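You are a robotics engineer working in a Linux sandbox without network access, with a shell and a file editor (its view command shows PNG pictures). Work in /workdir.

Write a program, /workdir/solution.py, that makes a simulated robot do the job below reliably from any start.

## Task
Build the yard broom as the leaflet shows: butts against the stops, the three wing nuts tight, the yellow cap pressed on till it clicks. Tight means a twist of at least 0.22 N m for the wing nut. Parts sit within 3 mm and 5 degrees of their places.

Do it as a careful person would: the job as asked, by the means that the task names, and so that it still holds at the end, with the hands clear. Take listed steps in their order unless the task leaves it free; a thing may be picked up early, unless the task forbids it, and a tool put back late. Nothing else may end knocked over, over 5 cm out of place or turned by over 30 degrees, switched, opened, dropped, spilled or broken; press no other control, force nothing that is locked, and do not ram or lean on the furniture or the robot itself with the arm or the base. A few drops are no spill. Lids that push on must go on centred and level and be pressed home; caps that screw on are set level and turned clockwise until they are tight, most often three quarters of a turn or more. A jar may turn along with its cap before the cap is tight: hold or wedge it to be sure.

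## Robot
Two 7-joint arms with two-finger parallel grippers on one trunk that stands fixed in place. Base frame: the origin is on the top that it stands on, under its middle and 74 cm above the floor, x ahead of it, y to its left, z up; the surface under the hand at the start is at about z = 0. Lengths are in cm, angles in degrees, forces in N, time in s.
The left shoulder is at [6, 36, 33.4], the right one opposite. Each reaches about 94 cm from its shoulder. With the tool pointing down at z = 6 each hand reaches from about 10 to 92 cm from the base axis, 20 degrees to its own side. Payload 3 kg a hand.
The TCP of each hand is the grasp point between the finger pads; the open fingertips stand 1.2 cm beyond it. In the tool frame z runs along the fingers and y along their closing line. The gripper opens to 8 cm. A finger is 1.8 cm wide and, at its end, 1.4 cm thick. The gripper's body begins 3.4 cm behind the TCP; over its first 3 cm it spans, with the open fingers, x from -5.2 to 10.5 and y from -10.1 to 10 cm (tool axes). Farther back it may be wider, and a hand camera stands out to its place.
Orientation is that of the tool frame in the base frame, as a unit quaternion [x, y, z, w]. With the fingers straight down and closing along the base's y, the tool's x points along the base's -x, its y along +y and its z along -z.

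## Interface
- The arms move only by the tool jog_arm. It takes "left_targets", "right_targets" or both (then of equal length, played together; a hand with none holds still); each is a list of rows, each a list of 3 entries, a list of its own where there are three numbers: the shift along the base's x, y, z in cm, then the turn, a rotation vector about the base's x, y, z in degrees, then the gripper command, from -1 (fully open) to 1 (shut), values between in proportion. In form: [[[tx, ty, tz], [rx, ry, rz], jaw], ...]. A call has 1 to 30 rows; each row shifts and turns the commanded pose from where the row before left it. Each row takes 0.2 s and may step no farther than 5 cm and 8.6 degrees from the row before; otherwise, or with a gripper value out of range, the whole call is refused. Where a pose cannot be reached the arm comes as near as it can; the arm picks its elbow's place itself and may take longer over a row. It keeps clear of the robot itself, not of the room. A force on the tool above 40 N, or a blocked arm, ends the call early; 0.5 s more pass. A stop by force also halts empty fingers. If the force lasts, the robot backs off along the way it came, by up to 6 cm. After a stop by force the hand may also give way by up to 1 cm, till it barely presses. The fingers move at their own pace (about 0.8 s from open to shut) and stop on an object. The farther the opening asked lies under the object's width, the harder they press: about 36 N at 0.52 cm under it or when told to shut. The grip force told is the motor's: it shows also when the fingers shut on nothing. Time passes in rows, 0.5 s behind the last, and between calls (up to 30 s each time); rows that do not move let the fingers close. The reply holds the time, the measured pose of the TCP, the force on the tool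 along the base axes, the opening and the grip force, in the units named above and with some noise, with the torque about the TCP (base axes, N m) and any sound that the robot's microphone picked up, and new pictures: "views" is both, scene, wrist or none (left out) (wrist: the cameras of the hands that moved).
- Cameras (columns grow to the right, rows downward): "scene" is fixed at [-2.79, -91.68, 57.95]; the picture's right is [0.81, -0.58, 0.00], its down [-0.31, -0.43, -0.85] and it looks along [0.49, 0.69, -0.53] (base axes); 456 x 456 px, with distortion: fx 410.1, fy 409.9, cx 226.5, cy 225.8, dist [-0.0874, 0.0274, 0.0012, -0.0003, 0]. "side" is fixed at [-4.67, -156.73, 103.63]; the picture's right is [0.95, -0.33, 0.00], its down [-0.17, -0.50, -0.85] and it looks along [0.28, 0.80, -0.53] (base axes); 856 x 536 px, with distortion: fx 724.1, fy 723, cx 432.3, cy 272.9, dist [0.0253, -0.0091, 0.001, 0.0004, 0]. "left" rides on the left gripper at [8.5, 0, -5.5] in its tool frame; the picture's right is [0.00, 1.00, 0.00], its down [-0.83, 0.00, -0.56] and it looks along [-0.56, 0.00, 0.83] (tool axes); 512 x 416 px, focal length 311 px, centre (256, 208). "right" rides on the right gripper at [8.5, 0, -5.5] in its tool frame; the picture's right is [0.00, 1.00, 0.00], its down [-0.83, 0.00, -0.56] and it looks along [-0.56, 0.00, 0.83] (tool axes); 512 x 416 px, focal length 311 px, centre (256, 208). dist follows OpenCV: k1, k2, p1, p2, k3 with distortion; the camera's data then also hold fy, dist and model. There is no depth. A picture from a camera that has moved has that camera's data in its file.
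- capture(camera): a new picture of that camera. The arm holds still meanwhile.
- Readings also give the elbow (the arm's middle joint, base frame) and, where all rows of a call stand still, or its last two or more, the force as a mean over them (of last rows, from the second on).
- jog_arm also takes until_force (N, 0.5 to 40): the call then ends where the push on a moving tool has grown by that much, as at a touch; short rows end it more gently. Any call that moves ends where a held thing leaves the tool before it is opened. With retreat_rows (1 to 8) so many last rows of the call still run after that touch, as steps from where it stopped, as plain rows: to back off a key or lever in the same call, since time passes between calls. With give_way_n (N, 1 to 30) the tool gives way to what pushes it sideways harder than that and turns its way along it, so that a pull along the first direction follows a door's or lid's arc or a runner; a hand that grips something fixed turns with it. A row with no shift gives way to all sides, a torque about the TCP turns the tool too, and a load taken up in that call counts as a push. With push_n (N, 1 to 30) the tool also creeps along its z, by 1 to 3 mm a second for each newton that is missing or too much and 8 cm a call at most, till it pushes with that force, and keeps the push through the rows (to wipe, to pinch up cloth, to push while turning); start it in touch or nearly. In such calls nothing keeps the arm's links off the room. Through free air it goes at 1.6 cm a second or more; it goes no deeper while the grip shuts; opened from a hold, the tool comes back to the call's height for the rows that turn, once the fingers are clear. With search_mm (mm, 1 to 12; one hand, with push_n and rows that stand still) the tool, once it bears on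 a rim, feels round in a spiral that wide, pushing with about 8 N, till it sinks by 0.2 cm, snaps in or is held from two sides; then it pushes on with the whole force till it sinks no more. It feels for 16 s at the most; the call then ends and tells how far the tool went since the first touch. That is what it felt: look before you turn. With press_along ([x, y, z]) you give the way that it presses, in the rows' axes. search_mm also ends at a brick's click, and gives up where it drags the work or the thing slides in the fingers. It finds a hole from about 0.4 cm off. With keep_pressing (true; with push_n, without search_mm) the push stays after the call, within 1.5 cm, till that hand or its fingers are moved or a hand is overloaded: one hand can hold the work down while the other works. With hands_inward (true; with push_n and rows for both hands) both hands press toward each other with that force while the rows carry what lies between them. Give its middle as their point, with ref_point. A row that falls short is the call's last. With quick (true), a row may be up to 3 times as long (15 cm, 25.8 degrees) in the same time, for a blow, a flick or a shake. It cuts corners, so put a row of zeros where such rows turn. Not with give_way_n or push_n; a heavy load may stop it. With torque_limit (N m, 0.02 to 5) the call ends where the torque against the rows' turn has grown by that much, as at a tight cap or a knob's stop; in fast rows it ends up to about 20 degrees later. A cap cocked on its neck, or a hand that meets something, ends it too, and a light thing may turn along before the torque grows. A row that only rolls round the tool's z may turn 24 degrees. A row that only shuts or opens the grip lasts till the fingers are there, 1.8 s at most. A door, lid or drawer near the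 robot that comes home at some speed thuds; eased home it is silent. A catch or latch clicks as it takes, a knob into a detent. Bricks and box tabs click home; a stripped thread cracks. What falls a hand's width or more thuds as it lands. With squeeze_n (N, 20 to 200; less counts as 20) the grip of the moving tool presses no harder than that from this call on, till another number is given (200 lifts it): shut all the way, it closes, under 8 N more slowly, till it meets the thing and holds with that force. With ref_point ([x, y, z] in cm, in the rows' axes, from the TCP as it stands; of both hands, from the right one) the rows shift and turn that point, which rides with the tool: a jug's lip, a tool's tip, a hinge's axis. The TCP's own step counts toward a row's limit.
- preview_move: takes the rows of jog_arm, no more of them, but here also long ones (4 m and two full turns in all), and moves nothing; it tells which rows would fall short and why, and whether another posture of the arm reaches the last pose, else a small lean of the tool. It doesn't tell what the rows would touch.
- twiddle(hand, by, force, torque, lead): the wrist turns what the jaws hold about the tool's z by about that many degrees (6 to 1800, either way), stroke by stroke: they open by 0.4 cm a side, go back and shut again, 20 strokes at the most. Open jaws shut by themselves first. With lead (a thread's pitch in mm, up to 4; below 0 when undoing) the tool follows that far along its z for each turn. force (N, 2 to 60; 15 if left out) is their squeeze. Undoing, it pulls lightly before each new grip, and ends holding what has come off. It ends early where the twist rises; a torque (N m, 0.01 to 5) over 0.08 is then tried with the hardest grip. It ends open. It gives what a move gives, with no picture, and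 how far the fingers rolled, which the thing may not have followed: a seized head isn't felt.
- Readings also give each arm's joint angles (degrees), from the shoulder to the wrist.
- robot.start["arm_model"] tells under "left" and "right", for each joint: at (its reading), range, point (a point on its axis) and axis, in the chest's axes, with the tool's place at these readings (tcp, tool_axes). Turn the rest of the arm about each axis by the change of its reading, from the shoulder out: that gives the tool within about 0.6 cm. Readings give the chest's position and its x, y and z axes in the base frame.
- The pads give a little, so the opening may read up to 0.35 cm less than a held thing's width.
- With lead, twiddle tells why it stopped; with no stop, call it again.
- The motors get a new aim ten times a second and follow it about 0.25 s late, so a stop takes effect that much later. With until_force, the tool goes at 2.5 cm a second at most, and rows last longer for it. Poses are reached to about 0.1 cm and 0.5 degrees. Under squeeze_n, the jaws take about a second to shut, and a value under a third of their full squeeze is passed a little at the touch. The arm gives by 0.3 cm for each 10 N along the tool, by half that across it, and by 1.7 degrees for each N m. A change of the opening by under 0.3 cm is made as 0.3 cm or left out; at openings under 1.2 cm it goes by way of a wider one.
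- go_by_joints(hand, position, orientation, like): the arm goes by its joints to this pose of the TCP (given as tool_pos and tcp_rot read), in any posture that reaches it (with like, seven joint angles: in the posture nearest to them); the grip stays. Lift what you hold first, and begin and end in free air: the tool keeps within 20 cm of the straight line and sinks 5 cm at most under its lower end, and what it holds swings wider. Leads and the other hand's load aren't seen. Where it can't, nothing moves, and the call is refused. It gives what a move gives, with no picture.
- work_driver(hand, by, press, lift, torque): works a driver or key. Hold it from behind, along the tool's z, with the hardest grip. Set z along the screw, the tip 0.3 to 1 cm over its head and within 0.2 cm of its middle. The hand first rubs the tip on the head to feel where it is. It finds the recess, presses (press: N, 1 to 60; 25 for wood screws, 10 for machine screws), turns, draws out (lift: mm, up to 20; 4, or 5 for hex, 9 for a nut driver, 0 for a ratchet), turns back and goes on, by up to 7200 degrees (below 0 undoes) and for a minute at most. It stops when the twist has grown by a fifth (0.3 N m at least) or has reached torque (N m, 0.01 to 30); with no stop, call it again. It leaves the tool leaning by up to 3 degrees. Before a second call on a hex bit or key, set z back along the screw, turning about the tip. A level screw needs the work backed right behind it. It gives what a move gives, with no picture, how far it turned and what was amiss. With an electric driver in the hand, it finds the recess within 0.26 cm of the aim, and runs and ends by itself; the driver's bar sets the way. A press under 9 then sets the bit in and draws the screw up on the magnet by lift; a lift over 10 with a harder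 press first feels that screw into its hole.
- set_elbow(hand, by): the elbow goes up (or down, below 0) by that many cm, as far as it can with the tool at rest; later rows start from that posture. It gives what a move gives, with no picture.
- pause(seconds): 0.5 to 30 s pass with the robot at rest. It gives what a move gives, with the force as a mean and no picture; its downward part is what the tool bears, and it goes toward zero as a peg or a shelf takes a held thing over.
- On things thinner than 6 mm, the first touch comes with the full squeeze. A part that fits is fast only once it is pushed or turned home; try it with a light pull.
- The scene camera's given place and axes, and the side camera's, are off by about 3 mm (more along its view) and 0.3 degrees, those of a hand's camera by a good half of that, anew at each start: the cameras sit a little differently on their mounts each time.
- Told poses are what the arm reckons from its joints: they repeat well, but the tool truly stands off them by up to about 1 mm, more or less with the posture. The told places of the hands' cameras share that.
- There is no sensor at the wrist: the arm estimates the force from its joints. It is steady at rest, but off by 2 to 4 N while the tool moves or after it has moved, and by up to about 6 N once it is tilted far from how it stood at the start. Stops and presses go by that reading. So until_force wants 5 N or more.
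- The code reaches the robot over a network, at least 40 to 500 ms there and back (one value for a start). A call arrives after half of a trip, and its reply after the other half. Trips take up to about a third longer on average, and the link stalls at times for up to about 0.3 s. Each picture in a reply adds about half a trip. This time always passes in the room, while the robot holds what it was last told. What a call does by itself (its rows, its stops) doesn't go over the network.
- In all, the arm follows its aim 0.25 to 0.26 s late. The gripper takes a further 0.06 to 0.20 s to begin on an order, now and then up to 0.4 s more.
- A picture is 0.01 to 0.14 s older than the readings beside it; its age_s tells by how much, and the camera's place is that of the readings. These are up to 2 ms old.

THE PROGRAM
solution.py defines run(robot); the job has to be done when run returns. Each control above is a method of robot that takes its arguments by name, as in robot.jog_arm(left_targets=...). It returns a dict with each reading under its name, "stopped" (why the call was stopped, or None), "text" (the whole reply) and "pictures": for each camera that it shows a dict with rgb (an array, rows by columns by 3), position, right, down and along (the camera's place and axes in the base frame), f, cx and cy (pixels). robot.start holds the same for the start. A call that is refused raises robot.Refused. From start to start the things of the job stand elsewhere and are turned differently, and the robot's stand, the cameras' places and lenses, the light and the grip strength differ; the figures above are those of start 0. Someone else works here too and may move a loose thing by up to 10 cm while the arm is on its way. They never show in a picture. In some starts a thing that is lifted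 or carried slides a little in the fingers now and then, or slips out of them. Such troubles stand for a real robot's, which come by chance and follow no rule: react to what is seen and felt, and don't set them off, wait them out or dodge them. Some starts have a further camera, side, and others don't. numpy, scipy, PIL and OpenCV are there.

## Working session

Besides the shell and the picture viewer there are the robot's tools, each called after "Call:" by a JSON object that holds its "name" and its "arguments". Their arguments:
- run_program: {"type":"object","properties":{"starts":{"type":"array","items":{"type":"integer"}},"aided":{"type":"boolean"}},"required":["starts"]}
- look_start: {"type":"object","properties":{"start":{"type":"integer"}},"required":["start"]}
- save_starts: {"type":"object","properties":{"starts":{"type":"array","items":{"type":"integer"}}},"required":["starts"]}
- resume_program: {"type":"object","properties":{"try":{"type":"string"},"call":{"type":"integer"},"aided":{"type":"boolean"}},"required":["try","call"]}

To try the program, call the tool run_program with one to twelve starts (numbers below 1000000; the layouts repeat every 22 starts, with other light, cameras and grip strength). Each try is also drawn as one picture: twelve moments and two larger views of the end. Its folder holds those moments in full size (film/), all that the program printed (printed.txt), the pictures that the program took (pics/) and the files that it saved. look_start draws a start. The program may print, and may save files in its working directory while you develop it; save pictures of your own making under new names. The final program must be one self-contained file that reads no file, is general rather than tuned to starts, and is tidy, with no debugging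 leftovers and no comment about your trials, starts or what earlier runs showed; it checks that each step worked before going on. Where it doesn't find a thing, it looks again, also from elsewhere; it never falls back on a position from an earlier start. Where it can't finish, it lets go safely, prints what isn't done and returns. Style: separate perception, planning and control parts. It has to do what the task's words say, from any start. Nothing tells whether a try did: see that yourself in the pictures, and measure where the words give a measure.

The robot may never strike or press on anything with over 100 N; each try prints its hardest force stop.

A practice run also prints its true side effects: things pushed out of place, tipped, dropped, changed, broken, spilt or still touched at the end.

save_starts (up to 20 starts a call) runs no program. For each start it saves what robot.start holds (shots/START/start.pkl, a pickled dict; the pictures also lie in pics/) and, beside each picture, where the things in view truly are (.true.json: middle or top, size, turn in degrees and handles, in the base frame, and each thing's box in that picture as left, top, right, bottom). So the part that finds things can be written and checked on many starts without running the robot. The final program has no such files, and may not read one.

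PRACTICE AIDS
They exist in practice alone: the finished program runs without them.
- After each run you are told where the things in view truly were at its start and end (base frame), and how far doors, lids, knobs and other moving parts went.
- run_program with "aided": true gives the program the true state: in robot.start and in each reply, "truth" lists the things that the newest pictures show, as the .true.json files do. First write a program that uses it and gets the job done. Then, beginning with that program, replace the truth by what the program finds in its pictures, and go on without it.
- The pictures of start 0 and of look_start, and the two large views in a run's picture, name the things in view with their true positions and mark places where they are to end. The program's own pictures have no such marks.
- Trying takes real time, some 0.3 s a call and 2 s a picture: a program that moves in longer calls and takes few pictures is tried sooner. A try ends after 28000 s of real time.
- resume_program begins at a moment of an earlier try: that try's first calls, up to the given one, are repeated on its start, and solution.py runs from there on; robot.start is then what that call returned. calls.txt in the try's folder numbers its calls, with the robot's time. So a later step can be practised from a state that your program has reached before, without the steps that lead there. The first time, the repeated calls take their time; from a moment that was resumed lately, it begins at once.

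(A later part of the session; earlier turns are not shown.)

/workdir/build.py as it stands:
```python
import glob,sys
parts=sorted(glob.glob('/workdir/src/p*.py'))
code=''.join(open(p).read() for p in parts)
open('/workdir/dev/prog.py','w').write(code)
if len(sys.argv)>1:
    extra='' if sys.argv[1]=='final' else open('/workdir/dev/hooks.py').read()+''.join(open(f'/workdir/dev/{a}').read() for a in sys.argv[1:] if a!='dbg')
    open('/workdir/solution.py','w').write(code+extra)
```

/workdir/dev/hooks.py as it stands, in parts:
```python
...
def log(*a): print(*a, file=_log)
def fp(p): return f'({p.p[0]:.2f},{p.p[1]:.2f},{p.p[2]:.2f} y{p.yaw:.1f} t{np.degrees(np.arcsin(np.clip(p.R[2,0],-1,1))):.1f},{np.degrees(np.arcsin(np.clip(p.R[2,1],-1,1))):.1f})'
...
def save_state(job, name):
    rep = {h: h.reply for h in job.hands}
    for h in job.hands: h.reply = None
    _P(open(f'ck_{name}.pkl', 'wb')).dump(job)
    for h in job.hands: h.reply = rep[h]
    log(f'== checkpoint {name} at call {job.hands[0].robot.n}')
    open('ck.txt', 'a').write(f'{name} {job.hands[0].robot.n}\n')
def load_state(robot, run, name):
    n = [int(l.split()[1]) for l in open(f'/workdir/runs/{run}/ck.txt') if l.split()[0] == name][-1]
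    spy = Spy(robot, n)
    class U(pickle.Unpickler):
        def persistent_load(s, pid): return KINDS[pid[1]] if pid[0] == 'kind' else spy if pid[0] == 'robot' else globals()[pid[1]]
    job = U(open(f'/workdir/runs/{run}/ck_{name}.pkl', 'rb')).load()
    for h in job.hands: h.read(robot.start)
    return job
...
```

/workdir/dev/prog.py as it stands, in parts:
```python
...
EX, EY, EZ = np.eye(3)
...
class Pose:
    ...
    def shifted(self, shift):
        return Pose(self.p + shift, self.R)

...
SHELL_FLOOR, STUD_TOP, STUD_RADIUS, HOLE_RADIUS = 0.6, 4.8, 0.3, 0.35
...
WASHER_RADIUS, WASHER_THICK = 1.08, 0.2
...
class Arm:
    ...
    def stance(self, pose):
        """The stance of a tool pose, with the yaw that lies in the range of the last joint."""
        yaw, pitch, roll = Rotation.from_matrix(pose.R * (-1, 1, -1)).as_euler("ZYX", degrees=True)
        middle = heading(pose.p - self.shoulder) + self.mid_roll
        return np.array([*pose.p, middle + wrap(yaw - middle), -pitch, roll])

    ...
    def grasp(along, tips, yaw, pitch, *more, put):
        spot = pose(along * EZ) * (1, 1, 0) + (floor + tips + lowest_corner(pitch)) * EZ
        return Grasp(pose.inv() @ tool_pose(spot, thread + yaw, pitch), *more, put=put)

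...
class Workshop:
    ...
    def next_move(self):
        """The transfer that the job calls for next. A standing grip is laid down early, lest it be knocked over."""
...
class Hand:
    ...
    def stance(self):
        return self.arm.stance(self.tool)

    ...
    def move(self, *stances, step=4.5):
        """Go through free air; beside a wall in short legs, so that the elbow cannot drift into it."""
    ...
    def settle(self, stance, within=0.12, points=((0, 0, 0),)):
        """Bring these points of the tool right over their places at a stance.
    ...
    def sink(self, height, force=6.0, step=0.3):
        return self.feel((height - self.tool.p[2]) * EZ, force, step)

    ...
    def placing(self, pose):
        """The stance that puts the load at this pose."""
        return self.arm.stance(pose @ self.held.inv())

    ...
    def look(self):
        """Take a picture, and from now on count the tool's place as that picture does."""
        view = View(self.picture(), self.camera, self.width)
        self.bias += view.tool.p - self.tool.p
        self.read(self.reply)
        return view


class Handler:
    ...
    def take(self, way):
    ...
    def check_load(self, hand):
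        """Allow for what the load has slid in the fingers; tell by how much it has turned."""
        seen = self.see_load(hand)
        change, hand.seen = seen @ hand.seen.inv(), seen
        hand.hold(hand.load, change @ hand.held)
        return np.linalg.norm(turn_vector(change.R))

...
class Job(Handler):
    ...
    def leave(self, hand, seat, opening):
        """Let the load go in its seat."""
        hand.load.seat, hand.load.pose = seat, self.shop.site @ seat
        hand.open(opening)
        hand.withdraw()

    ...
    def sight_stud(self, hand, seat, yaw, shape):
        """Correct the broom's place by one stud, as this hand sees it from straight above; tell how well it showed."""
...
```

```bash
cd /workdir && cat src/p50*.py src/p60*.py
```

```text
# ======================================================================================
# Control
# ======================================================================================

class Hand:
    """One arm with its gripper and its camera. It keeps the last readings and knows its load."""

    def __init__(self, robot, arm):
        self.robot, self.arm, self.side = robot, arm, arm.side
        self.camera = Camera()
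        self.bias = np.zeros(3)
        self.opening = 8.0
        self.load = self.held = self.seen = self.grasp = self.source = None
        self.read(robot.start)

    def read(self, reply):
        mine = {key[len(self.side) + 1:]: value for key, value in reply.items() if key.startswith(self.side)}
        self.tool = Pose(mine["tool_pos"] + self.bias, Rotation.from_quat(mine["tcp_rot"]).as_matrix())
        self.width, self.force, self.moment = mine["width"], np.array(mine["wrist_force"]), np.array(mine["moment"])
        self.stopped, self.reply = reply["stopped"], reply
        if self.load:
            self.load.pose = self.tool @ self.held

    @property
    def stance(self):
        return self.arm.stance(self.tool)

    def path(self, stances, step=4.5, angle=8.0):
        """The stances, a row apart, that lead from where the tool is through these."""
        path = [self.stance]
        for stance in stances:
            path.extend(between(path[-1], stance, step, angle))
        return path[1:]

    def rows(self, stances, step=4.9, angle=8.5):
        poses = [stance_pose(stance) for stance in [self.stance, *self.path(stances, step, angle)]]
        return [self.row(b.p - a.p, turn_vector(b.R @ a.R.T)) for a, b in zip(poses, poses[1:])]

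    def row(self, shift=(0, 0, 0), spin=(0, 0, 0)):
        return [[float(x) for x in shift], [float(x) for x in spin], float(np.clip(1 - self.opening / 4, -1, 1))]

    def jog(self, rows, **options):
        self.read(self.robot.jog_arm(**{self.side + "_targets": rows}, **options))

    def reaches(self, stances):
        """Ask the robot whether the arm gets through these stances."""
        reply = self.robot.preview_move(**{self.side + "_targets": self.rows(stances, 40.0, 40.0)[:30]})
        return not reply.get(self.side + " hand would fall short")

    def square(self):
        """The elbow drifts sideways as the arm moves about; bring it back while the tool stays."""
        joints = self.reply[self.side + "_joint angles"]
        if abs(joints[2]) > (8 if self.arm.cramped else 25) and self.tool.p[2] > 7.0:
            with contextlib.suppress(self.robot.Refused):
                self.read(self.robot.go_by_joints(
                    hand=self.side, position=self.reply[self.side + "_tool_pos"],
                    orientation=self.reply[self.side + "_tcp_rot"],
                    like=[float(angle) for angle in self.arm.squared(self.stance, joints)]))

    def move(self, *stances, step=4.5):
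        """Go through free air; beside a wall in short legs, so that the elbow cannot drift into it."""
        path, size = self.path(stances, step), 4 if self.arm.cramped else 28
        for first in range(0, len(path), size):
            leg = path[first:first + size]
            self.square()
            self.jog(self.rows(leg))
            if self.stopped or np.linalg.norm(leg[-1][:3] - self.tool.p) > 1.0:
                raise Trouble(f"the {self.side} arm was held up: {self.stopped or 'out of reach'}")

    def settle(self, stance, within=0.12, points=((0, 0, 0),)):
        """Bring these points of the tool right over their places at a stance.

        The joints stick in small steps, so the tool is lifted a little and comes down anew till it is there.
        """
        goal = stance_pose(stance)
        for attempt in range(16):
            if np.linalg.norm((goal(points) - self.tool(points)) * (1, 1, 0.3), axis=1).max() < within + 0.003 * attempt:
                return
            self.jog([self.row(goal.p - self.tool.p + 0.8 * EZ, turn_vector(goal.R @ self.tool.R.T)), self.row()]
                     + [self.row(-drop * EZ) for drop in (0.4, 0.25, 0.15)])

    def feel(self, shift, force=6.0, step=0.3):
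        """Shift the tool slowly; tell whether something was met on the way."""
        count = int(np.clip(np.ceil(np.linalg.norm(shift) / step), 1, 30))
        self.jog([self.row(shift / count)] * count, until_force=force)
        return bool(self.stopped)

    def sink(self, height, force=6.0, step=0.3):
        return self.feel((height - self.tool.p[2]) * EZ, force, step)

    def open(self, opening):
        self.opening, self.load = opening, None
        self.jog([self.row()])

    def shut(self):
        self.opening = 0.0
        self.jog([self.row()])

    def hold(self, thing, held):
        self.load, self.held = thing, held
        thing.pose = self.tool @ held

    def placing(self, pose):
        """The stance that puts the load at this pose."""
        return self.arm.stance(pose @ self.held.inv())

    def grips(self, width):
        return -0.55 < self.width - width < 0.35

    def withdraw(self):
        """Straight up from among the things, then back along the tool."""
        up = raised(self.stance, LIFT)
        self.move(up, backed(up, HOVER - LIFT), step=2.5)

    def picture(self):
        self.jog([self.row()], views="wrist")
        return self.reply["pictures"][self.side]

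    def look(self):
        """Take a picture, and from now on count the tool's place as that picture does."""
        view = View(self.picture(), self.camera, self.width)
        self.bias += view.tool.p - self.tool.p
        self.read(self.reply)
        return view


class Handler:
    """Finds, takes, carries and sets down things with both hands, and checks each of these."""

    def __init__(self, robot):
        start = robot.start
        arms = [Arm(side, start["arm_model"][side], start["chest position"]) for side in ("left", "right")]
        self.robot, self.hands, self.shop = robot, [Hand(robot, arm) for arm in arms], Workshop(arms)

    def hand(self, arm):
        return self.hands[self.shop.arms.index(arm)]

    def other(self, hand):
        return self.hands[1 - self.hands.index(hand)]

    def travel(self, hand, goal, then=()):
        """Bring a hand to a stance by a clear route, from which it can also go on through those of then."""
        load = moved(hand.held, balls(hand.load.kind.solids)) if hand.load else None
        things = [thing for thing in self.shop.parts + self.shop.fixtures if thing is not hand.load]
        obstacles = Obstacles(things + [Thing(IDLE_HAND, self.other(hand).tool)])
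        for route in itertools.islice(self.shop.routes(hand.arm, hand.stance, goal, hand.opening, load, obstacles), 8):
            if hand.reaches([*route, *then]):
                hand.move(*route, step=3.5 if hand.load else 4.8)
                return
        raise NoWay(f"the {hand.side} hand has no clear way")

    def park(self, hand):
        stance = self.shop.parking_stance(hand.arm)
        if np.linalg.norm(hand.tool.p - stance[:3]) > 2.0:
            self.travel(hand, stance)

    def bring(self, hand, goal, then=()):
        self.park(self.other(hand))
        self.travel(hand, goal, then)

    def survey(self, tour):
        """Pictures of the table from high up, as near these places as the arms get, with the cameras calibrated."""
        pictures = {hand: [] for hand in self.hands}
        for side, x, y, pitch, roll in tour:
            hand = self.hands[side]
            hand.jog(hand.rows([np.array([x, y, 36, 0, pitch, roll], float)]))
            if pitch < -20:
                pictures[hand].append(hand.picture())
        for hand in self.hands:
            calibrate(hand.camera, pictures[hand], hand.width)
        return [View(picture, hand.camera, hand.width) for hand in self.hands for picture in pictures[hand]]

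    def look_down(self, point, height, hand=None):
        """A view from straight over a point, by this hand or else by the one that gets there more easily."""
        eye = np.r_[point[:2], height]
        for hand in [hand] if hand else sorted(self.hands, key=lambda h: abs(np.linalg.norm(eye - h.arm.shoulder) - 48)):
            hand.opening = 8.0
            for stance in self.shop.viewpoints(hand.arm, eye, hand.stance)[:3]:
                try:
                    self.bring(hand, stance)
                    return hand.look()
                except NoWay:
                    continue
        raise NoWay("no hand can look there")

    def look_closely(self, spot):
        """A view of a spot from as near as a hand can get; None where none can."""
        for height, shift in itertools.product((17, 22, 28), ((0, 0), (-5, 0), (5, 0), (-9, 0))):
            try:
                return self.look_down(spot[:2] + shift, height)
            except NoWay:
                continue

    def sightings(self, kind, views, examined):
        """The poses at which these views show things of a kind that are not yet accounted for.

        Washers and nuts show only as specks from afar, so each new speck gets a close look.
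        """
        if kind is not WASHER and kind is not NUT:
            yield from (pose for pose in kind.find(views) if self.shop.is_new(kind, pose))
            return
        for spot in find_specks(views, self.shop.vacant):
            if all(np.linalg.norm(spot - other) > 2.0 for other in examined):
                examined.append(spot)
                view = self.look_closely(spot)
                fits = [kind.find(spot, floor, [view]) for floor in self.shop.floors(spot) if view]
                log('speck', spot, [(fp(fit.pose), round(fit.share, 2), fit.seen) for fit in fits])
                yield from (pose for pose in good(fits, 0.5)[:1] if self.shop.is_new(kind, pose))

    def search(self, kind, near):
        """Look for a thing: over a place, round about that, and then all over the table."""
        about = [near[:2] + 12 * level(yaw)[:2] for yaw in (90, 270, 0, 180)]
        views, examined = [], []
        for point in [near, *about, *sorted(self.shop.lookouts(), key=lambda spot: np.linalg.norm(spot - near[:2]))]:
            try:
                views.append(self.look_down(point, 36))
            except NoWay:
                continue
            for pose in self.sightings(kind, views[-3:], examined):
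                log('found', kind.name, fp(pose))
                return pose
        raise Trouble(f"a {kind.name} is not to be found")

    def find_again(self, thing):
        thing.lost, thing.seat = True, None
        pose = self.search(thing.kind, thing.middle)
        if thing.kind is GRIP and pose.R[:, 0] @ thing.pose.R[:, 0] < 0 and not is_upright(pose, 0):
            pose = half_turned(pose, GRIP_LENGTH)
        thing.pose, thing.lost = pose, False

    def refit(self, thing, view, slack=ON_TABLE):
        """Correct a thing's pose from a close view; tell whether it is still there."""
        if thing.kind is WASHER or thing.kind is NUT:
            fit = thing.kind.find(thing.middle, self.shop.floor(thing.middle), [view])
            if thing.kind is WASHER or fit.pose.R[:, 0] @ thing.pose.R[:, 0] < 0:
                fit = fit._replace(pose=Pose(fit.pose.p, thing.pose.R) if thing.kind is WASHER else half_turned(fit.pose))
        else:
            fit = fit_pose(thing.kind.shape, thing.pose, [view], slack, (14, 9, 6, 4, 3, 2, 1.5), Pose(thing.middle))
        log('refit', thing.kind.name, fp(thing.pose), '->', fp(fit.pose), round(fit.share, 2), fit.seen)
        if fit.share > 0.45:
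            thing.pose = fit.pose
        return fit.share > 0.45

    def top_view(self, hand, thing):
        """A view of a thing from where the hand is or, if that is too slanting to measure by, from above."""
        if unit((hand.tool @ CAMERA_MOUNT).p - thing.middle)[2] < 0.6 and not is_upright(thing.pose, 0):
            with contextlib.suppress(NoWay):
                return self.look_down(thing.middle, 17, hand)
        return hand.look()

    def confirm(self, thing, view):
        if not self.refit(thing, view):
            thing.lost = True
            raise Trouble(f"the {thing.kind.name} is not where it was")

    def reach_for(self, hand, thing, grasp):
        """Look at a thing from close by, bring the fingers round it and shut them."""
        hand.opening = grasp.opening
        goal = hand.arm.stance(thing.pose @ grasp.tool)
        self.bring(hand, backed(goal, HOVER, grasp.peek), [backed(goal, HOVER), goal])
        before = thing.pose
        self.confirm(thing, self.top_view(hand, thing))
        if thing.pose.R[:, 2] @ before.R[:, 2] < 0.8:
            raise Trouble(f"the {thing.kind.name} does not lie as it did")
        hand.opening, goal = grasp.opening, hand.arm.stance(thing.pose @ grasp.tool)
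        along = stance_axes(goal)[:, 2]
        if abs(goal[4] - hand.stance[4]) > 5 or abs(goal[3] - hand.stance[3]) > 10:
            self.travel(hand, backed(goal, HOVER), [goal])
        hand.move(backed(goal, HOVER), backed(goal, LIFT))
        hand.settle(backed(goal, LIFT), 0.06 if thing.kind is WASHER or thing.kind is NUT else 0.12)
        if hand.feel(along * (goal[2] - hand.tool.p[2]) / along[2], 8.0, 0.5) and hand.tool.p[2] > goal[2] + 0.3:
            thing.lost = not thing.seat
            raise Trouble(f"the fingers met something over the {thing.kind.name}")
        hand.shut()
        log('width', hand.width, 'expected', grasp.width)
        if not hand.grips(grasp.width):
            thing.lost = not thing.seat
            raise Trouble(f"the fingers missed the {thing.kind.name}")

    def take(self, way):
        thing, hand, grasp = way.thing, self.hand(way.arm), way.grasp
        self.reach_for(hand, thing, grasp)
        off = (hand.tool.inv() @ thing.pose @ grasp.tool).p
        hand.hold(thing, grasp.tool.inv().shifted(off * (1, 0, 1)))
        hand.grasp, hand.source = grasp, hand.tool
        hand.seen = self.see_load(hand) if thing.kind is BUNDLE and grasp.peek else hand.held
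        hand.withdraw()
        return hand

    def see_load(self, hand):
        """How the load sits in the fingers, by the hand's camera."""
        kind = hand.load.kind
        slack = (0.5, 0.05, 0.15, {HANDLE.name: 8, COVER.name: 2}.get(kind.name, 0.3), 1.0 if kind is BUNDLE else 3.0, 0.5)
        fit = fit_pose(kind.shape, hand.load.pose, [hand.look()], slack, (20, 14, 9, 6, 4, 3, 2, 1.5), hand.tool)
        held = hand.tool.inv() @ fit.pose
        change = held @ hand.held.inv()
        log('in hand', kind.name, change.p, turn_vector(change.R), round(fit.share, 2), fit.seen)
        if fit.share < 0.3 or not hand.grips(hand.grasp.width):
            raise Trouble(f"the {kind.name} is not in the fingers as it was taken")
        return held

    def check_load(self, hand):
        """Allow for what the load has slid in the fingers; tell by how much it has turned."""
        seen = self.see_load(hand)
        change, hand.seen = seen @ hand.seen.inv(), seen
        hand.hold(hand.load, change @ hand.held)
        return np.linalg.norm(turn_vector(change.R))

    def set_down(self, hand, tool):
        """Let the load go with the tool at this pose, and see where it came to rest."""
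        thing, goal = hand.load, hand.arm.stance(tool)
        self.bring(hand, backed(raised(goal, LIFT), HOVER - LIFT), [goal])
        hand.move(raised(goal, LIFT), raised(goal, 1.5), step=2.5)
        hand.sink(goal[2])
        hand.open(hand.grasp.opening)
        if lowest(thing.body) < 0.6:
            thing.pose = thing.kind.rest(thing.pose)
        hand.move(backed(hand.stance, LIFT), backed(hand.stance, HOVER), step=2.5)
        if not self.refit(thing, self.top_view(hand, thing)):
            self.find_again(thing)

    def transfer(self, way):
        self.set_down(self.take(way), way.target @ way.grasp.tool)

    def free_hands(self):
        """Put back what the hands hold, and draw them off."""
        for hand in self.hands:
            hand.jog([hand.row()])
            if hand.load and not hand.grips(hand.grasp.width):
                hand.load.lost, hand.load = True, None
            if not hand.load and hand.opening < hand.width + 0.3:
                hand.open(min(hand.width + 1.2, 8.0))
            if hand.tool.p[2] < 12:
                hand.withdraw()
        for hand in self.hands:
            if hand.load:
                self.set_down(hand, hand.source)

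    def recover(self):
        self.free_hands()
        for thing in self.shop.parts:
            if thing.lost:
                self.find_again(thing)
```

```bash
cd /workdir && cat src/p70*.py dev/hooks.py dev/full.py dev/e6.py dev/tl.py dev/show.py
```

```text
# ======================================================================================
# The job
# ======================================================================================

class Job(Handler):
    """The steps of the leaflet."""

    def __init__(self, robot):
        super().__init__(robot)
        self.butts_home = False
        self.slack = []

    def take_stock(self):
        """Find the fixtures and all the parts."""
        shop, views = self.shop, []
        left, right = (hand.tool.p[1] for hand in self.hands)
        for shift in (0, -5, 4):
            views += self.survey(survey_tour(left, right, shift))
            trays, leaflets, bundles = find_trays(views), find_leaflets(views), find_bundles(views)
            if trays and leaflets and len(bundles) > 4:
                break
        else:
            raise Trouble("the work place is not to be recognised")
        shop.furnish(trays[0], leaflets[0], find_wall(views, trays[0].p[1] + 35),
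                     np.median([pose(BUNDLE_LENGTH * EX)[1] for pose in bundles]))
        shop.parts += [Thing(WASHER, trays[0] @ Pose(rest)) for rest in WASHERS_ON_TRAY]
        for kind, count, _ in sorted(STEPS, key=lambda step: step[0] is NUT):
            for pose in itertools.islice(self.sightings(kind, views, []) if kind is not WASHER else (), count):
                shop.parts.append(Thing(kind, pose))
        for kind, count, _ in STEPS:
            while len(shop.all(kind)) < count:
                shop.parts.append(Thing(kind, self.search(kind, trays[0].p)))
        for t in shop.parts + shop.fixtures: log('stock', t.kind.name, fp(t.pose))
        dump_shop(shop)
        shop.choose_site()

    def place_shell(self, way):
        self.transfer(way)
        shell = way.thing
        off = self.shop.site.inv() @ shell.pose
        if np.linalg.norm(off.p) > 1.0 or abs(off.yaw) > 3.0:
            raise Trouble("the shell is not where the broom is to be built")
        shell.seat = way.seat
        self.shop.set_site(shell.pose)

    def sight_shell(self, view):
        shell = self.shop.one(SHELL)
        self.confirm(shell, view)
        self.shop.set_site(shell.pose)

    def butt_gaps(self, hand):
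        """How far each bundle in the shell is from its stop. One that is out of its groove counts as loose again."""
        view, gaps = self.look_down(self.shop.site(-2.5 * EX), 22, hand), []
        self.sight_shell(view)
        for bundle in self.shop.fitted(BUNDLE):
            fit = fit_pose(bundle_shape, bundle.pose, [view], (0.5, 0.3, 0.05, 0, 0.2, 1), (9, 6, 4, 3, 2, 1.5))
            off = bundle.pose.inv() @ fit.pose
            log('SEAT', np.round(bundle.seat.p[1], 1), fp(off), round(fit.share, 2))
            gaps.append(off.p[0])
            if fit.share < 0.3 or abs(off.p[1]) > 0.4 or off.p[0] < -0.3:
                bundle.lost = True
        if any(bundle.lost for bundle in self.shop.all(BUNDLE)):
            raise Trouble("a bundle does not lie in its groove")
        return gaps

    def lay_bundle(self, way):
        """Drop a bundle into its groove, a little short of the stop; the fingers stay above its neighbours."""
        hand = self.take(way)
        release = way.target @ Pose((0.5, 0, 0.95), turn(-3 * EY))
        self.bring(hand, raised(hand.placing(release), 5))
        self.check_load(hand)
        hand.move(raised(hand.placing(release), 1.5))
        hand.settle(raised(hand.placing(release), 1.5))
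        hand.sink(hand.placing(release)[2], step=0.5)
        self.leave(hand, way.seat, hand.width + 0.9)
        self.butts_home = False
        self.butt_gaps(hand)

    def leave(self, hand, seat, opening):
        """Let the load go in its seat."""
        hand.load.seat, hand.load.pose = seat, self.shop.site @ seat
        hand.open(opening)
        hand.withdraw()

    def close_gaps(self):
        """Slide the shell under the bundles till all the butts are against the stops."""
        shell = self.shop.one(SHELL)
        arm, grasp = min(self.shop.picks(shell, shell.pose, without=self.shop.fitted(BUNDLE)), key=lambda p: p[1].cost)
        hand = self.hand(arm)
        for _ in range(3):
            gap = max(self.butt_gaps(hand))
            if gap < 0.15:
                self.butts_home = True
                return
            self.reach_for(hand, shell, grasp)
            start = hand.tool.p
            hand.feel(-(gap + 0.3) * shell.pose.R[:, 0], 15, 0.2)
            hand.open(grasp.opening)
            self.shop.set_site(shell.pose.shifted((hand.tool.p - start) * (1, 1, 0)))
            hand.withdraw()
        raise Trouble("the butts do not come up to the stops")

    def thread(self, way):
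        """Put the bar, the handle or the cover on its studs."""
        shop, thing, seat, hand = self.shop, way.thing, way.seat, self.hand(way.arm)
        studs = {BAR.name: STUDS[:2], HANDLE.name: STUDS[2:], COVER.name: STUDS}[thing.kind.name]
        rise = STUD_TOP - lowest(moved(seat, balls(thing.kind.solids)))
        holes = seat.inv()(studs + (STUD_TOP - rise) * EZ)
        hand.opening = 8.0
        self.bring(hand, raised(way.arm.stance(way.target @ way.grasp.tool), rise + 4))
        self.sight_shell(hand.look())
        self.take(way)

        def over(height):
            return hand.placing((shop.site @ seat).shifted(height * EZ))

        self.bring(hand, over(rise + 2.0))
        self.check_load(hand)
        for _ in range(4):
            hand.move(over(rise + 0.5))
            self.check_load(hand)
            hand.settle(over(rise + 0.35), 0.045, hand.held(holes))
            if not hand.sink(over(rise - 1.0)[2], step=0.15) and self.check_load(hand) < 1.5:
                break
            hand.move(raised(hand.stance, 2.0))
        else:
            raise Trouble(f"the {thing.kind.name} does not go on its studs")
        hand.sink(over(0)[2], step=0.2)
        log('seated', (shop.site.inv() @ thing.pose).p)
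        self.leave(hand, seat, hand.width + 1.0)
        if not self.refit(thing, hand.look(), (0.3, 0.3, 0.3, 1, 1, 1)):
            log('NOT SEEN')
        log('off', fp((shop.site @ seat).inv() @ thing.pose))
        shop.set_site(shop.site)

    def sight_stud(self, hand, seat, yaw, shape):
        """Correct the broom's place by one stud, as this hand sees it from straight above; tell how well it showed."""
        shop = self.shop
        top = Pose(shop.site(np.r_[seat.p[:2], STUD_TOP]))
        self.bring(hand, backed(np.r_[top.p, yaw, 0, 0], 6.0, -6.5))
        views = [hand.look()]
        fit = best_fit(shape, search_pose(shape, [top], views, level_shifts(0.8, 0.05), 2.0), views,
                       (0.2, 0.2, 0.01, 0, 0, 0), reaches=FINE)
        log('stud', fit.pose.p - top.p, round(fit.share, 2), fit.seen)
        if fit.share > 0.55:
            shop.set_site(shop.site.shifted((fit.pose.p - top.p) * (1, 1, 0)))
        return fit.share > 0.55

    def fit_washer(self, way):
        pass

    def fit_nut(self, way):
        pass

    def push_on(self, way):
        pass

    def advance(self):
        """Do the next thing that the job calls for."""
        shop = self.shop
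        if not shop.site:
            return self.take_stock()
        if not shop.loose(BUNDLE) and not self.butts_home:
            return self.close_gaps()
        way = shop.next_move()
        log('NEXT', way.thing.kind.name, way.arm.side, 'IN' if way.seat else 'aside', way.arm.stance(way.thing.pose @ way.grasp.tool), way.arm.stance(way.target @ way.grasp.tool), fp(way.target))
        fit = {SHELL.name: self.place_shell, BUNDLE.name: self.lay_bundle, WASHER.name: self.fit_washer,
               NUT.name: self.fit_nut, GRIP.name: self.push_on, CAP.name: self.push_on}.get(way.thing.kind.name, self.thread)
        return fit(way) if way.seat else self.transfer(way)

    def progress(self):
        return sum(bool(thing.seat) for thing in self.shop.parts) + bool(self.shop.site) + self.butts_home - len(self.slack) / 2

    def undone(self):
        """What remains to be done, in words."""
        counts = [(count - len(self.shop.fitted(kind)), kind.name) for kind, count, _ in STEPS]
        return ([f"{count} {name} to fit" for count, name in counts if count]
                + ["butts to bring to the stops"] * (not self.butts_home) + ["a wing nut to tighten" for _ in self.slack])

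    def work(self, until=lambda: False):
        """Go on till the job is done, setting things right after each trouble. Give up where nothing comes of that."""
        best, steps, troubles, troubled = 0, 0, 0, False
        while self.undone() and not until():
            try:
                if troubled:
                    self.recover()
                troubled = False
                self.advance()
            except (Trouble, self.robot.Refused) as trouble:
                log('TROUBLE', trouble); traceback.print_exc(file=_log)
                troubled, troubles = True, troubles + 1
                if troubles >= MOST_TROUBLES:
                    raise Trouble(str(trouble))
            steps += 1
            if self.progress() > best:
                best, steps, troubles = self.progress(), 0, 0
                checkpoint(self)
            elif steps > MOST_MOVES / 2:
                raise Trouble("moving things about leads nowhere")


# ---------------- dev hooks (not in the final program) ----------------
import sys, pickle, time, os, traceback
np.set_printoptions(precision=2, suppress=True, linewidth=220)
_log = open('log.txt', 'w', buffering=1)
_out = sys.stdout
def log(*a): print(*a, file=_log)
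def fp(p): return f'({p.p[0]:.2f},{p.p[1]:.2f},{p.p[2]:.2f} y{p.yaw:.1f} t{np.degrees(np.arcsin(np.clip(p.R[2,0],-1,1))):.1f},{np.degrees(np.arcsin(np.clip(p.R[2,1],-1,1))):.1f})'
def swivel(r, h):
    sh = np.array([6, 36 if h == 'left' else -36, 33.4]); z = Rotation.from_quat(r[h + '_tcp_rot']).as_matrix()[:, 2]
    hub = np.array(r[h + '_tool_pos']) - 20.7 * z - sh
    return float(np.cross(EZ, unit(hub * (1, 1, 0))) @ (np.array(r[h + '_elbow']) - sh))
class Spy:
    def __init__(s, robot, n0=0): s.r = robot; s.n = n0; s.start = robot.start; s.Refused = robot.Refused
    def __getattr__(s, name):
        f = getattr(s.r, name)
        def call(**kw):
            r = f(**kw); s.n += 1; s.last = r
            hs = [h for h in ('left', 'right') if h + '_targets' in kw or kw.get('hand') == h]
            opts = {k: v for k, v in kw.items() if not k.endswith('_targets')}
            if name == 'preview_move':
                short = [r.get(h + ' hand would fall short') for h in hs]
                if any(short): log(f'  #{s.n} preview', hs, str(short)[:160])
                return r
            t = ''
            for h in hs:
                q = Rotation.from_matrix(Rotation.from_quat(r[h + '_tcp_rot']).as_matrix() * (-1, 1, -1)).as_euler('ZYX', degrees=True) * (1, -1, 1)
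                t += f" {h[0].upper()}{len(kw.get(h + '_targets', []))} {np.array(r[h + '_tool_pos'])} {np.round(q, 1)} F{np.array(r[h + '_wrist_force'])} Mz{r[h + '_moment'][2]} w{r[h + '_width']} e{swivel(r, h):.0f}"
            extra = {k: v for k, v in r.items() if not k.startswith(('left', 'right', 'chest')) and k not in ('text', 'clock', 'pictures', 'stopped', 'truth')}
            log(f"  #{s.n} {r['clock']:.1f}{'' if name == 'jog_arm' else ' ' + name}{t}", opts or '', r['stopped'] or '', extra or '')
            return r
        return call
_views = []
_look = Hand.look
def _spy_look(self):
    v = _look(self); v.n = self.robot.n
    P = dict(self.reply['pictures'][self.side]); P['rgb'] = np.asarray(P['rgb'], np.uint8)
    P.update(hand=self.side, width=self.width, offset=(self.camera.offset.p, self.camera.offset.R), gains=self.camera.gains, truth=self.reply.get('truth'))
    if SAVE_VIEWS: pickle.dump(P, open(f'v{v.n:04d}.pkl', 'wb'))
    return v
SAVE_VIEWS = True
Hand.look = _spy_look
KINDS = {k.name: k for k in list(globals().values()) if isinstance(k, Kind)}
class _P(pickle.Pickler):
    def persistent_id(s, o):
        if isinstance(o, Kind): return ('kind', o.name)
        if isinstance(o, Spy): return ('robot',)
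        if isinstance(o, type) and o.__name__ in globals() and globals()[o.__name__] is o and o.__module__ == Pose.__module__: return ('class', o.__name__)
def save_state(job, name):
    rep = {h: h.reply for h in job.hands}
    for h in job.hands: h.reply = None
    _P(open(f'ck_{name}.pkl', 'wb')).dump(job)
    for h in job.hands: h.reply = rep[h]
    log(f'== checkpoint {name} at call {job.hands[0].robot.n}')
    open('ck.txt', 'a').write(f'{name} {job.hands[0].robot.n}\n')
def load_state(robot, run, name):
    n = [int(l.split()[1]) for l in open(f'/workdir/runs/{run}/ck.txt') if l.split()[0] == name][-1]
    spy = Spy(robot, n)
    class U(pickle.Unpickler):
        def persistent_load(s, pid): return KINDS[pid[1]] if pid[0] == 'kind' else spy if pid[0] == 'robot' else globals()[pid[1]]
    job = U(open(f'/workdir/runs/{run}/ck_{name}.pkl', 'rb')).load()
    for h in job.hands: h.read(robot.start)
    return job
_survey = Handler.survey
def _spy_survey(self, tour):
    pics = []; _pic = Hand.picture
    def pic(h):
        P = _pic(h); Q = dict(P); Q['rgb'] = np.asarray(Q['rgb'], np.uint8); Q.update(hand=h.side, width=h.width); pics.append(Q); return P
    Hand.picture = pic
    try: return _survey(self, tour)
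    finally:
        Hand.picture = _pic
        k0 = len([f for f in os.listdir('.') if f.startswith('sv')])
        for k, Q in enumerate(pics): pickle.dump(Q, open(f'sv{k0 + k}.pkl', 'wb'))
Handler.survey = _spy_survey
def dump_shop(w, name='shop.pkl'):
    pickle.dump(([(t.kind.name, t.pose.p, t.pose.R) for t in w.parts], [(t.kind.name, t.pose.p, t.pose.R) for t in w.fixtures]), open(name, 'wb'))
def checkpoint(job):
    save_state(job, f'p{job.progress():g}'); log('cpu', round(time.process_time()))
def guarded(job, **kw):
    try: job.work(**kw); print('done' if not job.undone() else 'paused')
    except Exception:
        traceback.print_exc(file=_log); print('FAILED', traceback.format_exc()[-250:]); save_state(job, 'fail')
def run(robot):
    job = Job(Spy(robot))
    guarded(job, until=lambda: job.shop.site and job.shop.fitted(COVER))
    w = job.shop
    if not w.fitted(COVER): return
    try:
        for nut in w.all(NUT):
            for _ in range(3):
                if not is_upright(nut.pose, 2):
                    way = w.side_step(nut, w.free_seats(NUT)); log('NEXT nut', way.arm.side, way.arm.stance(nut.pose @ way.grasp.tool), way.arm.stance(way.target @ way.grasp.tool)); job.transfer(way)
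    except Exception: traceback.print_exc(file=_log)
    save_state(job, 'up')
def stud_shape(eye):
    return flanks(-0.9*EZ,-0.1*EZ,STUD_RADIUS,STUD_RADIUS,eye,5,"any")+[arc((0,0,0),0.2,16,"any")]
def over(job,hand,stud,yaw):
    sh=job.shop.one(SHELL); top=sh.pose(stud+STUD_TOP*EZ)
    goal=np.r_[top,yaw,0,0]; job.bring(hand,backed(goal,3.5,-6.5)); v=hand.look()
    g,=search_pose(stud_shape,[Pose(top)],[v],level_shifts(0.4,0.04))
    f=fit_pose(stud_shape,g,[v],(0.3,0.3,0.01,0,0,0),(3,2,1.5)); log('stud',top,f.pose.p,f.share); return f.pose.p
def run(robot):
    job=load_state(robot,'020_start2','cover'); w=job.shop; sh=w.one(SHELL)
    try:
        tray=w.one(TRAY); W=[Thing(WASHER,tray.pose@Pose(p)) for p in WASHERS_ON_TRAY]; w.parts+=W
        N=w.all(NUT); N[2].pose=Pose.flat(50.38,25.25,0.8,2); N[1].pose=lying_nut((51,17,1.5),108)
        wa,stud=W[0],STUDS[1]
        way=job.prepare(wa,[sh.pose@Pose.flat(*stud[:2],3.7,y) for y in range(0,360,30)]); hand=job.hand(way.arm)
        yaw=way.arm.stance(way.target@way.grasp.tool)[3]; top=over(job,hand,stud,yaw)
        job.take(wa,way.arm,way.grasp); job.see_load(hand)
        at=lambda h: hand.arm.stance(Pose(top+(h+0.2)*EZ,way.target.R)@hand.held.inv())
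        job.bring(hand,at(2.0)); job.see_load(hand)
        hand.move(at(0.3)); hand.settle(at(0.25),0.04,[hand.held.p]); log('met',hand.sink(at(-1.0)[2],6,0.15)); hand.look()
        hand.open(3.0); wa.pose=Pose(top-1.3*EZ); wa.fitted=True; hand.move(raised(hand.stance,3)); hand.look()
        save_state(job,'washer')
        n=N[2]
        way=job.prepare(n,[Pose(top,turn(y*EZ)) for y in range(0,360,30)]); hand=job.hand(way.arm)
        yaw=way.arm.stance(way.target@way.grasp.tool)[3]; top=over(job,hand,stud,yaw)
        job.take(n,way.arm,way.grasp); job.see_load(hand)
        at=lambda h: hand.arm.stance(Pose(top+h*EZ,way.target.R)@hand.held.inv())
        job.bring(hand,at(2.0)); job.see_load(hand)
        hand.move(at(0.3)); hand.settle(at(0.25),0.04,[hand.held.p]); log('met',hand.sink(at(-0.6)[2],5,0.05),at(0)); hand.look()
        save_state(job,'nut_on')
        hand.jog([hand.row(spin=-15*EZ)]*12,push_n=4); log(hand.reply['text'][:600]); hand.look()
        for k in range(3):
            hand.open(4.6); hand.jog([hand.row(spin=22.5*EZ)]*8); hand.look(); hand.shut()
            hand.jog([hand.row(spin=-15*EZ)]*12,push_n=4,torque_limit=0.2)
        hand.open(4.6); hand.move(backed(hand.stance,3)); hand.look()
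    except Exception: traceback.print_exc(file=_log); traceback.print_exc()
import sys; sys.path.insert(0,'/workdir/dev')
from prog import *
import prog, pickle, glob, time
from vis import L, mont
np.set_printoptions(precision=3,suppress=True,linewidth=200)
def draw(view,items,sc=1,box=None,gain=1.0):
    im=np.clip(view.rgb*gain,0,255).astype(np.uint8)
    im[view.clear==0]//=2
    if sc!=1: im=cv2.resize(im,None,fx=sc,fy=sc,interpolation=cv2.INTER_CUBIC)
    for k,(shape,pose) in enumerate(items):
        pts=gather(shape(pose.inv()(view.eye.p)))[0]
        for u,v in view.project(pose(pts)):
            if abs(u)<3000 and abs(v)<3000:
                if sc>1: cv2.circle(im,(int((u+.5)*sc),int((v+.5)*sc)),1,[(255,0,0),(0,255,0),(255,0,255)][k%3],-1)
                elif 0<=u<511 and 0<=v<415: im[int(v+.5),int(u+.5)]=[(255,0,0),(0,255,0),(255,0,255)][k%3]
    if box is not None:
        b=[max(int(x*sc),0) for x in box]; im=im[b[1]:b[3],b[0]:b[2]]
    return im
def around(view,p,r): 
    u,v=view.project(p); u=np.clip(u,r,512-r); v=np.clip(v,r,416-r); return (u-r,v-r,u+r,v+r)
def survey_views(run):
    Ps=[L(run,f'sv{k}') for k in range(8)]; cams={h:Camera() for h in('left','right')}
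    for h in cams: calibrate(cams[h],[P for P in Ps if P['hand']==h],8.0)
    return [View(P,cams[P['hand']],8.0) for P in Ps]
RUNS=[f'005_start{s}' for s in (1,2,3,6,7,10,12,16)]
f=lambda p:f'({p.p[0]:.2f},{p.p[1]:.2f},{p.p[2]:.2f} y{p.yaw:.1f} t{np.degrees(np.arcsin(p.R[2,0])):.1f},{np.degrees(np.arcsin(np.clip(p.R[2,1],-1,1))):.1f})'
_c={}
def closeup(name,run='004_start0'):
    P=L(run,name); h=P['hand']
    if (run,h) not in _c:
        c=Camera(); calibrate(c,[pickle.load(open(f'/workdir/shots/{run.split("start")[1]}/start.pkl','rb'))['pictures'][h]],8.0); _c[run,h]=c
    return View(P,_c[run,h],P['width'])
def V(run,n):
    run=sorted(glob.glob(f'/workdir/runs/{run}*'))[0]; P=pickle.load(open(f'{run}/v{n:04d}.pkl','rb'))
    c=Camera(); c.offset=Pose(*P['offset']); c.gains=P['gains']; v=View(P,c,P['width']); v.truth=P.get('truth'); return v
def raw(v,gain=1.0): return np.clip(v.rgb*gain,0,255).astype(np.uint8)
import sys; sys.path.insert(0,'/workdir/dev')
from tl import *
ims=[]
for n in sys.argv[2:]:
    im=raw(V(sys.argv[1],int(n))).copy(); cv2.putText(im,n,(5,20),0,0.7,(255,255,0),2); ims.append(im)
mont(ims,min(len(ims),3 if len(ims)!=4 else 2))
```

```bash
cd /workdir && tail -4 runs/026_start2/ck.txt; tail -3 runs/026_start2/calls.txt | cut -c1-200; tail -12 runs/026_start2/log.txt | cut -c1-220; ls runs | tail -5; cat tmp/p2.py tmp/p3.py; cat dev/vis.py
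```

```text
p12 759
p13 794
p14 842
up 922
920 1188.9 s jog_arm
921 1190.2 s jog_arm
922 1191.0 s jog_arm
  #912 1180.1 L4 [55.11 11.87  8.29] [-73.4  19.6   1.8] F[ 0.2  0.8 -1.4] Mz-0.13 w3.35 e4   
  #914 1181.0 go_by_joints L0 [55.13 11.84  8.28] [-73.4  19.6   1.8] F[ 0.1  0.8 -1.3] Mz-0.12 w3.35 e4 {'hand': 'left', 'position': [55.11, 11.87, 8.29], 'orientation': [0.587, 0.792, -0.089, 0.146], 'like': [20.713796
  #915 1182.3 L4 [55.52 10.65  8.21] [-64.3  -0.8   1.4] F[-0.2  2.  -1.5] Mz-0.15 w3.35 e-0   
  #916 1183.7 L4 [56.01  8.82  7.98] [-52.3 -27.7   0.5] F[-0.2  0.8 -2.8] Mz-0.11 w3.35 e-2   
  #917 1185.0 L4 [56.37  7.63  7.87] [-43.  -48.1  -0.2] F[ 0.7  0.9 -1.7] Mz-0.11 w3.35 e-2   
  #918 1186.2 L3 [54.22  9.58  3.75] [-43.2 -47.7   0.2] F[ 0.3  0.9 -1.6] Mz-0.15 w3.35 e-2   
  #919 1187.9 L6 [54.19  9.62  2.19] [-43.2 -47.8   0.1] F[-1.8  0.1  1.3] Mz-0.08 w3.35 e-2 {'until_force': 6.0}  
  #920 1188.9 L1 [54.19  9.62  2.16] [-43.2 -47.8   0.1] F[-1.4 -0.1 -0.9] Mz-0.07 w4.64 e-2   
  #921 1190.2 L4 [58.    6.02  6.85] [-43.2 -47.8   0.1] F[ 0.  -1.3 -1.9] Mz-0.19 w4.64 e-1   
  #922 1191.0 L1 [57.99  6.04  6.83] [-43.2 -47.9   0.2] F[ 0.1 -1.1 -1.8] Mz-0.2 w4.64 e-1 {'views': 'wrist'}  
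refit wing nut (54.18,9.79,0.00 y-130.5 t0.0,0.0) -> (54.40,9.63,0.00 y-131.2 t0.0,0.0) 0.72 94
== checkpoint up at call 922
024_start19
024_start20
024_start21
025_start1
026_start2
import sys; sys.path.insert(0,'/workdir/dev')
from tl import *
buf=[]
def log(*a):
    if a[0]=='   ': buf.append(a[1][:4]+a[2][0].upper()+('' if isinstance(a[3],str) else '>%.0f,%.0f'%tuple(a[3])))
    else:
        t=' '.join(b for b in buf if '>' in b or VERB>400); print('  ',*a,'|',t[-VERB:],flush=True); buf.clear()
prog.log=log; prog.fp=lambda p:f'({p.p[0]:.0f},{p.p[1]:.0f},{p.yaw:.0f})'
import os
VERB=int(os.environ.get('VERB',150))
KINDS={k.name:k for k in vars(prog).values() if isinstance(k,Kind)}
S0=pickle.load(open('/workdir/shots/0/start.pkl','rb'))
EXTRA={12:[lying_nut((60.5,10,.7),40),Pose.flat(50.3,-3,.8,0)],15:[Pose((43.31,27.72,.7),lying_nut((0,0,0),139.7-90).R)]}
def shop(s,run=None):
    d=run or sorted(glob.glob(f'/workdir/runs/02[234]_start{s}/shop.pkl'))[-1]
    parts,fx=pickle.load(open(d,'rb'))
    w=Workshop([Arm(h,S0['arm_model'][h],S0['chest position']) for h in('left','right')])
    w.parts=[Thing(KINDS[n],Pose(p,R)) for n,p,R in parts]; w.fixtures=[Thing(KINDS[n],Pose(p,R)) for n,p,R in fx]
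    if not run:
        if s==18: w.parts=[t for t in w.parts if not(t.kind is NUT and t.pose.p[0]<25)]+[Thing(NUT,Pose((61.46,47.02,.7),lying_nut((0,0,0),-44.5+90).R))]
        if s==13: [t for t in w.all(NUT) if abs(t.pose.p[1]-24.6)<.5][0].pose.p[2]=1.5
        w.parts+=[Thing(NUT,p) for p in EXTRA.get(s,[])]
    return w
def plan(s):
    w=shop(s); t=time.time(); print('start',s,'tray',prog.fp(w.one(TRAY).pose))
    try: w.choose_site()
    except Trouble as e: print('  FAIL',e,round(time.time()-t)); return
    print('  ->',prog.fp(w.site),round(time.time()-t),flush=True)
if __name__=='__main__':
    for s in sys.argv[1:]: plan(int(s))
import sys; sys.path.insert(0,'/workdir/tmp')
from p2 import *
def why(w,arm,tool,opening,obs,peek=0):
    if tool.R[2,2]>-.3: return 'up'
    st,hand=arm.stance(tool),gripper_balls(round(opening,1)); body,above=moved(tool,hand),[backed(st,HOVER),backed(st,HOVER,peek)]
    r=[]
    if lowest(body)<=-.05: r.append('table')
    e=arm.eases([st,raised(st,LIFT),*above])
    if e.min()<=0: r.append('ease%s'%np.round(e))
    r+=[t.kind.name for t in obs.near(body,.1,True)]
    if obs.meet_arm(arm,st): r.append('links')
    r+=['^'+t.kind.name for up in above for t in obs.near(moved(stance_pose(up),hand),.9,True)]
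    return ','.join(dict.fromkeys(r)) or 'OK'
def explain(w,t):
    print('  ',t.kind.name,f(t.pose),'up' if is_upright(t.pose,2) else '')
    obs=w.obstacles(t)
    for g in t.kind.grasps(t.pose)[:8]:
        tool=t.pose@g.tool; print('      ',np.round(w.arms[0].stance(tool)[3:5]),*[a.side[0]+':'+why(w,a,tool,g.opening,obs) for a in w.arms if np.linalg.norm((t.middle-a.shoulder)[:2])<80])
_mw=Workshop.make_way
def mw(self,things,seats=None):
    try: return _mw(self,things,seats)
    except Trouble:
        print('   seats',bool(seats))
        for t in things[:3]: explain(self,t)
        raise
if __name__=='__main__':
  Workshop.make_way=mw
  for s in sys.argv[1:]:
    w=shop(int(s)); print('start',s); c,site=w.likely_sites(1)[0]
    try: w.rehearse(site); print('fine')
    except Trouble as e: print('  ',prog.fp(site),e,' '.join(b for b in buf if '>' in b))
    buf.clear()
import pickle, numpy as np, cv2
np.set_printoptions(precision=3,suppress=True,linewidth=200)
def L(run,name): return pickle.load(open(f'/workdir/runs/{run}/{name}.pkl','rb'))
def mont(ims, cols, out='/workdir/tmp/m.png',scale=1):
    if scale!=1: ims=[cv2.resize(i,None,fx=scale,fy=scale,interpolation=cv2.INTER_CUBIC if scale>1 else cv2.INTER_AREA) for i in ims]
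    h=max(i.shape[0] for i in ims); w=max(i.shape[1] for i in ims)
    rows=(len(ims)+cols-1)//cols
    M=np.zeros((rows*h,cols*w,3),np.uint8)
    for k,i in enumerate(ims):
        r,c=divmod(k,cols); M[r*h:r*h+i.shape[0],c*w:c*w+i.shape[1]]=i
    cv2.imwrite(out,M[...,::-1])
from scipy.spatial.transform import Rotation as Rot
def cam(P,corr=None):
    C=np.stack([P['right'],P['down'],P['along']],1); u,_,vt=np.linalg.svd(C); C=u@vt; p=np.array(P['position'],float)
    if corr is not None:
        p=p+C@corr[:3]; C=C@Rot.from_rotvec(np.radians(corr[3:6])).as_matrix()
    return C,p
def proj(P,X,corr=None):
    C,p=cam(P,corr); q=(np.asarray(X)-p)@C
    return q[...,:2]/q[...,2:]*P['f']+[P['cx'],P['cy']]
def ortho(P,o,ex,ey,xr,yr,res,corr=None,grid=1,gain=1):
    xs=np.arange(xr[0],xr[1],res); ys=np.arange(yr[1],yr[0],-res)
    X=np.array(o)+xs[None,:,None]*np.array(ex)+ys[:,None,None]*np.array(ey)
    uv=proj(P,X,corr).astype(np.float32)
    im=cv2.remap(P['rgb'],uv[...,0],uv[...,1],cv2.INTER_CUBIC)
    im=np.clip(im*float(gain),0,255).astype(np.uint8)
    if grid:
        for x in np.arange(np.ceil(xr[0]/grid)*grid,xr[1],grid):
            u=int(round((x-xr[0])/res))
            cv2.putText(im,f'{x:g}',(u-5,10),0,0.35,(255,255,0),1)
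            for y in np.arange(np.ceil(yr[0]/grid)*grid,yr[1],grid):
                v=int(round((yr[1]-y)/res)); im[max(v-1,0):v+1,max(u-1,0):u+1]=(255,0,0)
        for y in np.arange(np.ceil(yr[0]/grid)*grid,yr[1],grid):
            v=int(round((yr[1]-y)/res)); cv2.putText(im,f'{y:g}',(0,v+4),0,0.35,(255,255,0),1)
    return im
def ax(yaw):
    a=np.radians(yaw); return np.array([np.cos(a),np.sin(a),0]),np.array([-np.sin(a),np.cos(a),0])
```

```bash
cd /workdir && cat > dev/e7.py <<'E'
def washer(job, way):
    shop, hand = job.shop, job.take(way)
    yaw = way.arm.stance(way.target @ way.grasp.tool)[3]
    log('stud seen', job.sight_stud(hand, way.seat, yaw, stud_shape))
    over = lambda h: hand.placing((shop.site @ way.seat).shifted((STUD_TOP + WASHER_THICK + h - way.seat.p[2]) * EZ))
    hand.move(over(1.0))
    job.check_load(hand)
    hand.settle(over(0.25), 0.045, [hand.held.p])
    log('met', hand.sink(over(-0.9)[2], step=0.15))
    hand.look()
    job.leave(hand, way.seat, 3.2)
    log('stud seen', job.sight_stud(hand, way.seat, yaw, stud_shape))
def run(robot):
    job = load_state(robot, '026_start2', 'up'); w = job.shop; w.refused = []
    for a in w.arms: a.cramped = False
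    try:
        for _ in range(3):
            way = w.next_move(); log('NEXT', way.thing.kind.name, way.arm.side, way.seat and fp(way.seat), way.arm.stance(way.thing.pose @ way.grasp.tool), way.arm.stance(way.target @ way.grasp.tool))
            washer(job, way)
        save_state(job, 'washers')
    except Exception: traceback.print_exc(file=_log); traceback.print_exc()
E
python3 build.py e7.py
```

```text
(no output)
```

Call:
{"name": "resume_program", "arguments": {"try": "026_start2", "call": 922}}

```text
start 2: the program ran to its end; ended at 1287 s after 66 calls; force stops 0; side effects: none; picture: runs/027_start2/film.png
truly, at the start (base frame, cm): grooved broom shell middle [31.6, 27.9, 2.4], turned -100.0 degrees; broom bundle middle [15.1, -12.5, 1.2], turned -68.0 degrees; broom bundle middle [26.8, -21.0, 1.2], turned -90.0 degrees; broom bundle middle [31.6, -21.0, 1.2], turned -90.0 degrees; broom bundle middle [36.4, -21.0, 1.2], turned -90.0 degrees; broom bundle middle [41.2, -21.0, 1.2], turned -90.0 degrees; broom bundle middle [46.0, -21.0, 1.2], turned -90.0 degrees; broom bundle middle [50.7, -21.6, 1.2], turned -91.0 degrees; broom bundle middle [60.5, -16.3, 1.2], turned -85.0 degrees; broom handle middle [28.5, 13.3, 1.2], turned 179.0 degrees; handle grip middle [69.3, -12.2, 5.5], turned 17.0 degrees; clamp bar middle [55.8, 28.2, 2.2], turned 2.0 degrees; broom head cover middle [62.8, 56.3, 1.1], turned 98.0 degrees; washer middle [49.8, 39.6, 1.8], turned 92.0 degrees; washer middle [50.0, 34.6, 1.8], turned 92.0 degrees; washer middle [50.1, 29.6, 1.8], turned 92.0 degrees
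truly, at the end (base frame, cm): grooved broom shell middle [31.7, 7.7, 2.4], turned 73.0 degrees; broom bundle middle [30.6, -10.5, 1.5], turned -39.0 degrees; broom bundle middle [17.0, -5.7, 1.5], turned -156.0 degrees; broom bundle middle [19.8, -7.0, 1.5], turned -155.0 degrees; broom bundle middle [22.5, -8.1, 1.5], turned -164.0 degrees; broom bundle middle [25.0, -8.9, 1.5], turned -94.0 degrees; broom bundle middle [36.6, -11.7, 1.5], turned -59.0 degrees; broom bundle middle [28.0, -9.8, 1.5], turned -62.0 degrees; broom bundle middle [33.7, -11.2, 1.5], turned -29.0 degrees; broom handle middle [36.9, 24.5, 1.4], turned -107.0 degrees; handle grip middle [32.1, 53.7, 1.5], turned 106.0 degrees; clamp bar middle [30.6, 3.9, 2.6], turned 73.0 degrees; broom head cover middle [31.7, 7.6, 3.9], turned 73.0 degrees; washer middle [33.0, 11.7, 3.6], turned 163.0 degrees; washer middle [40.7, 0.8, 3.4], turned 163.0 degrees; washer middle [20.4, 7.0, 3.4], turned 163.0 degrees
```

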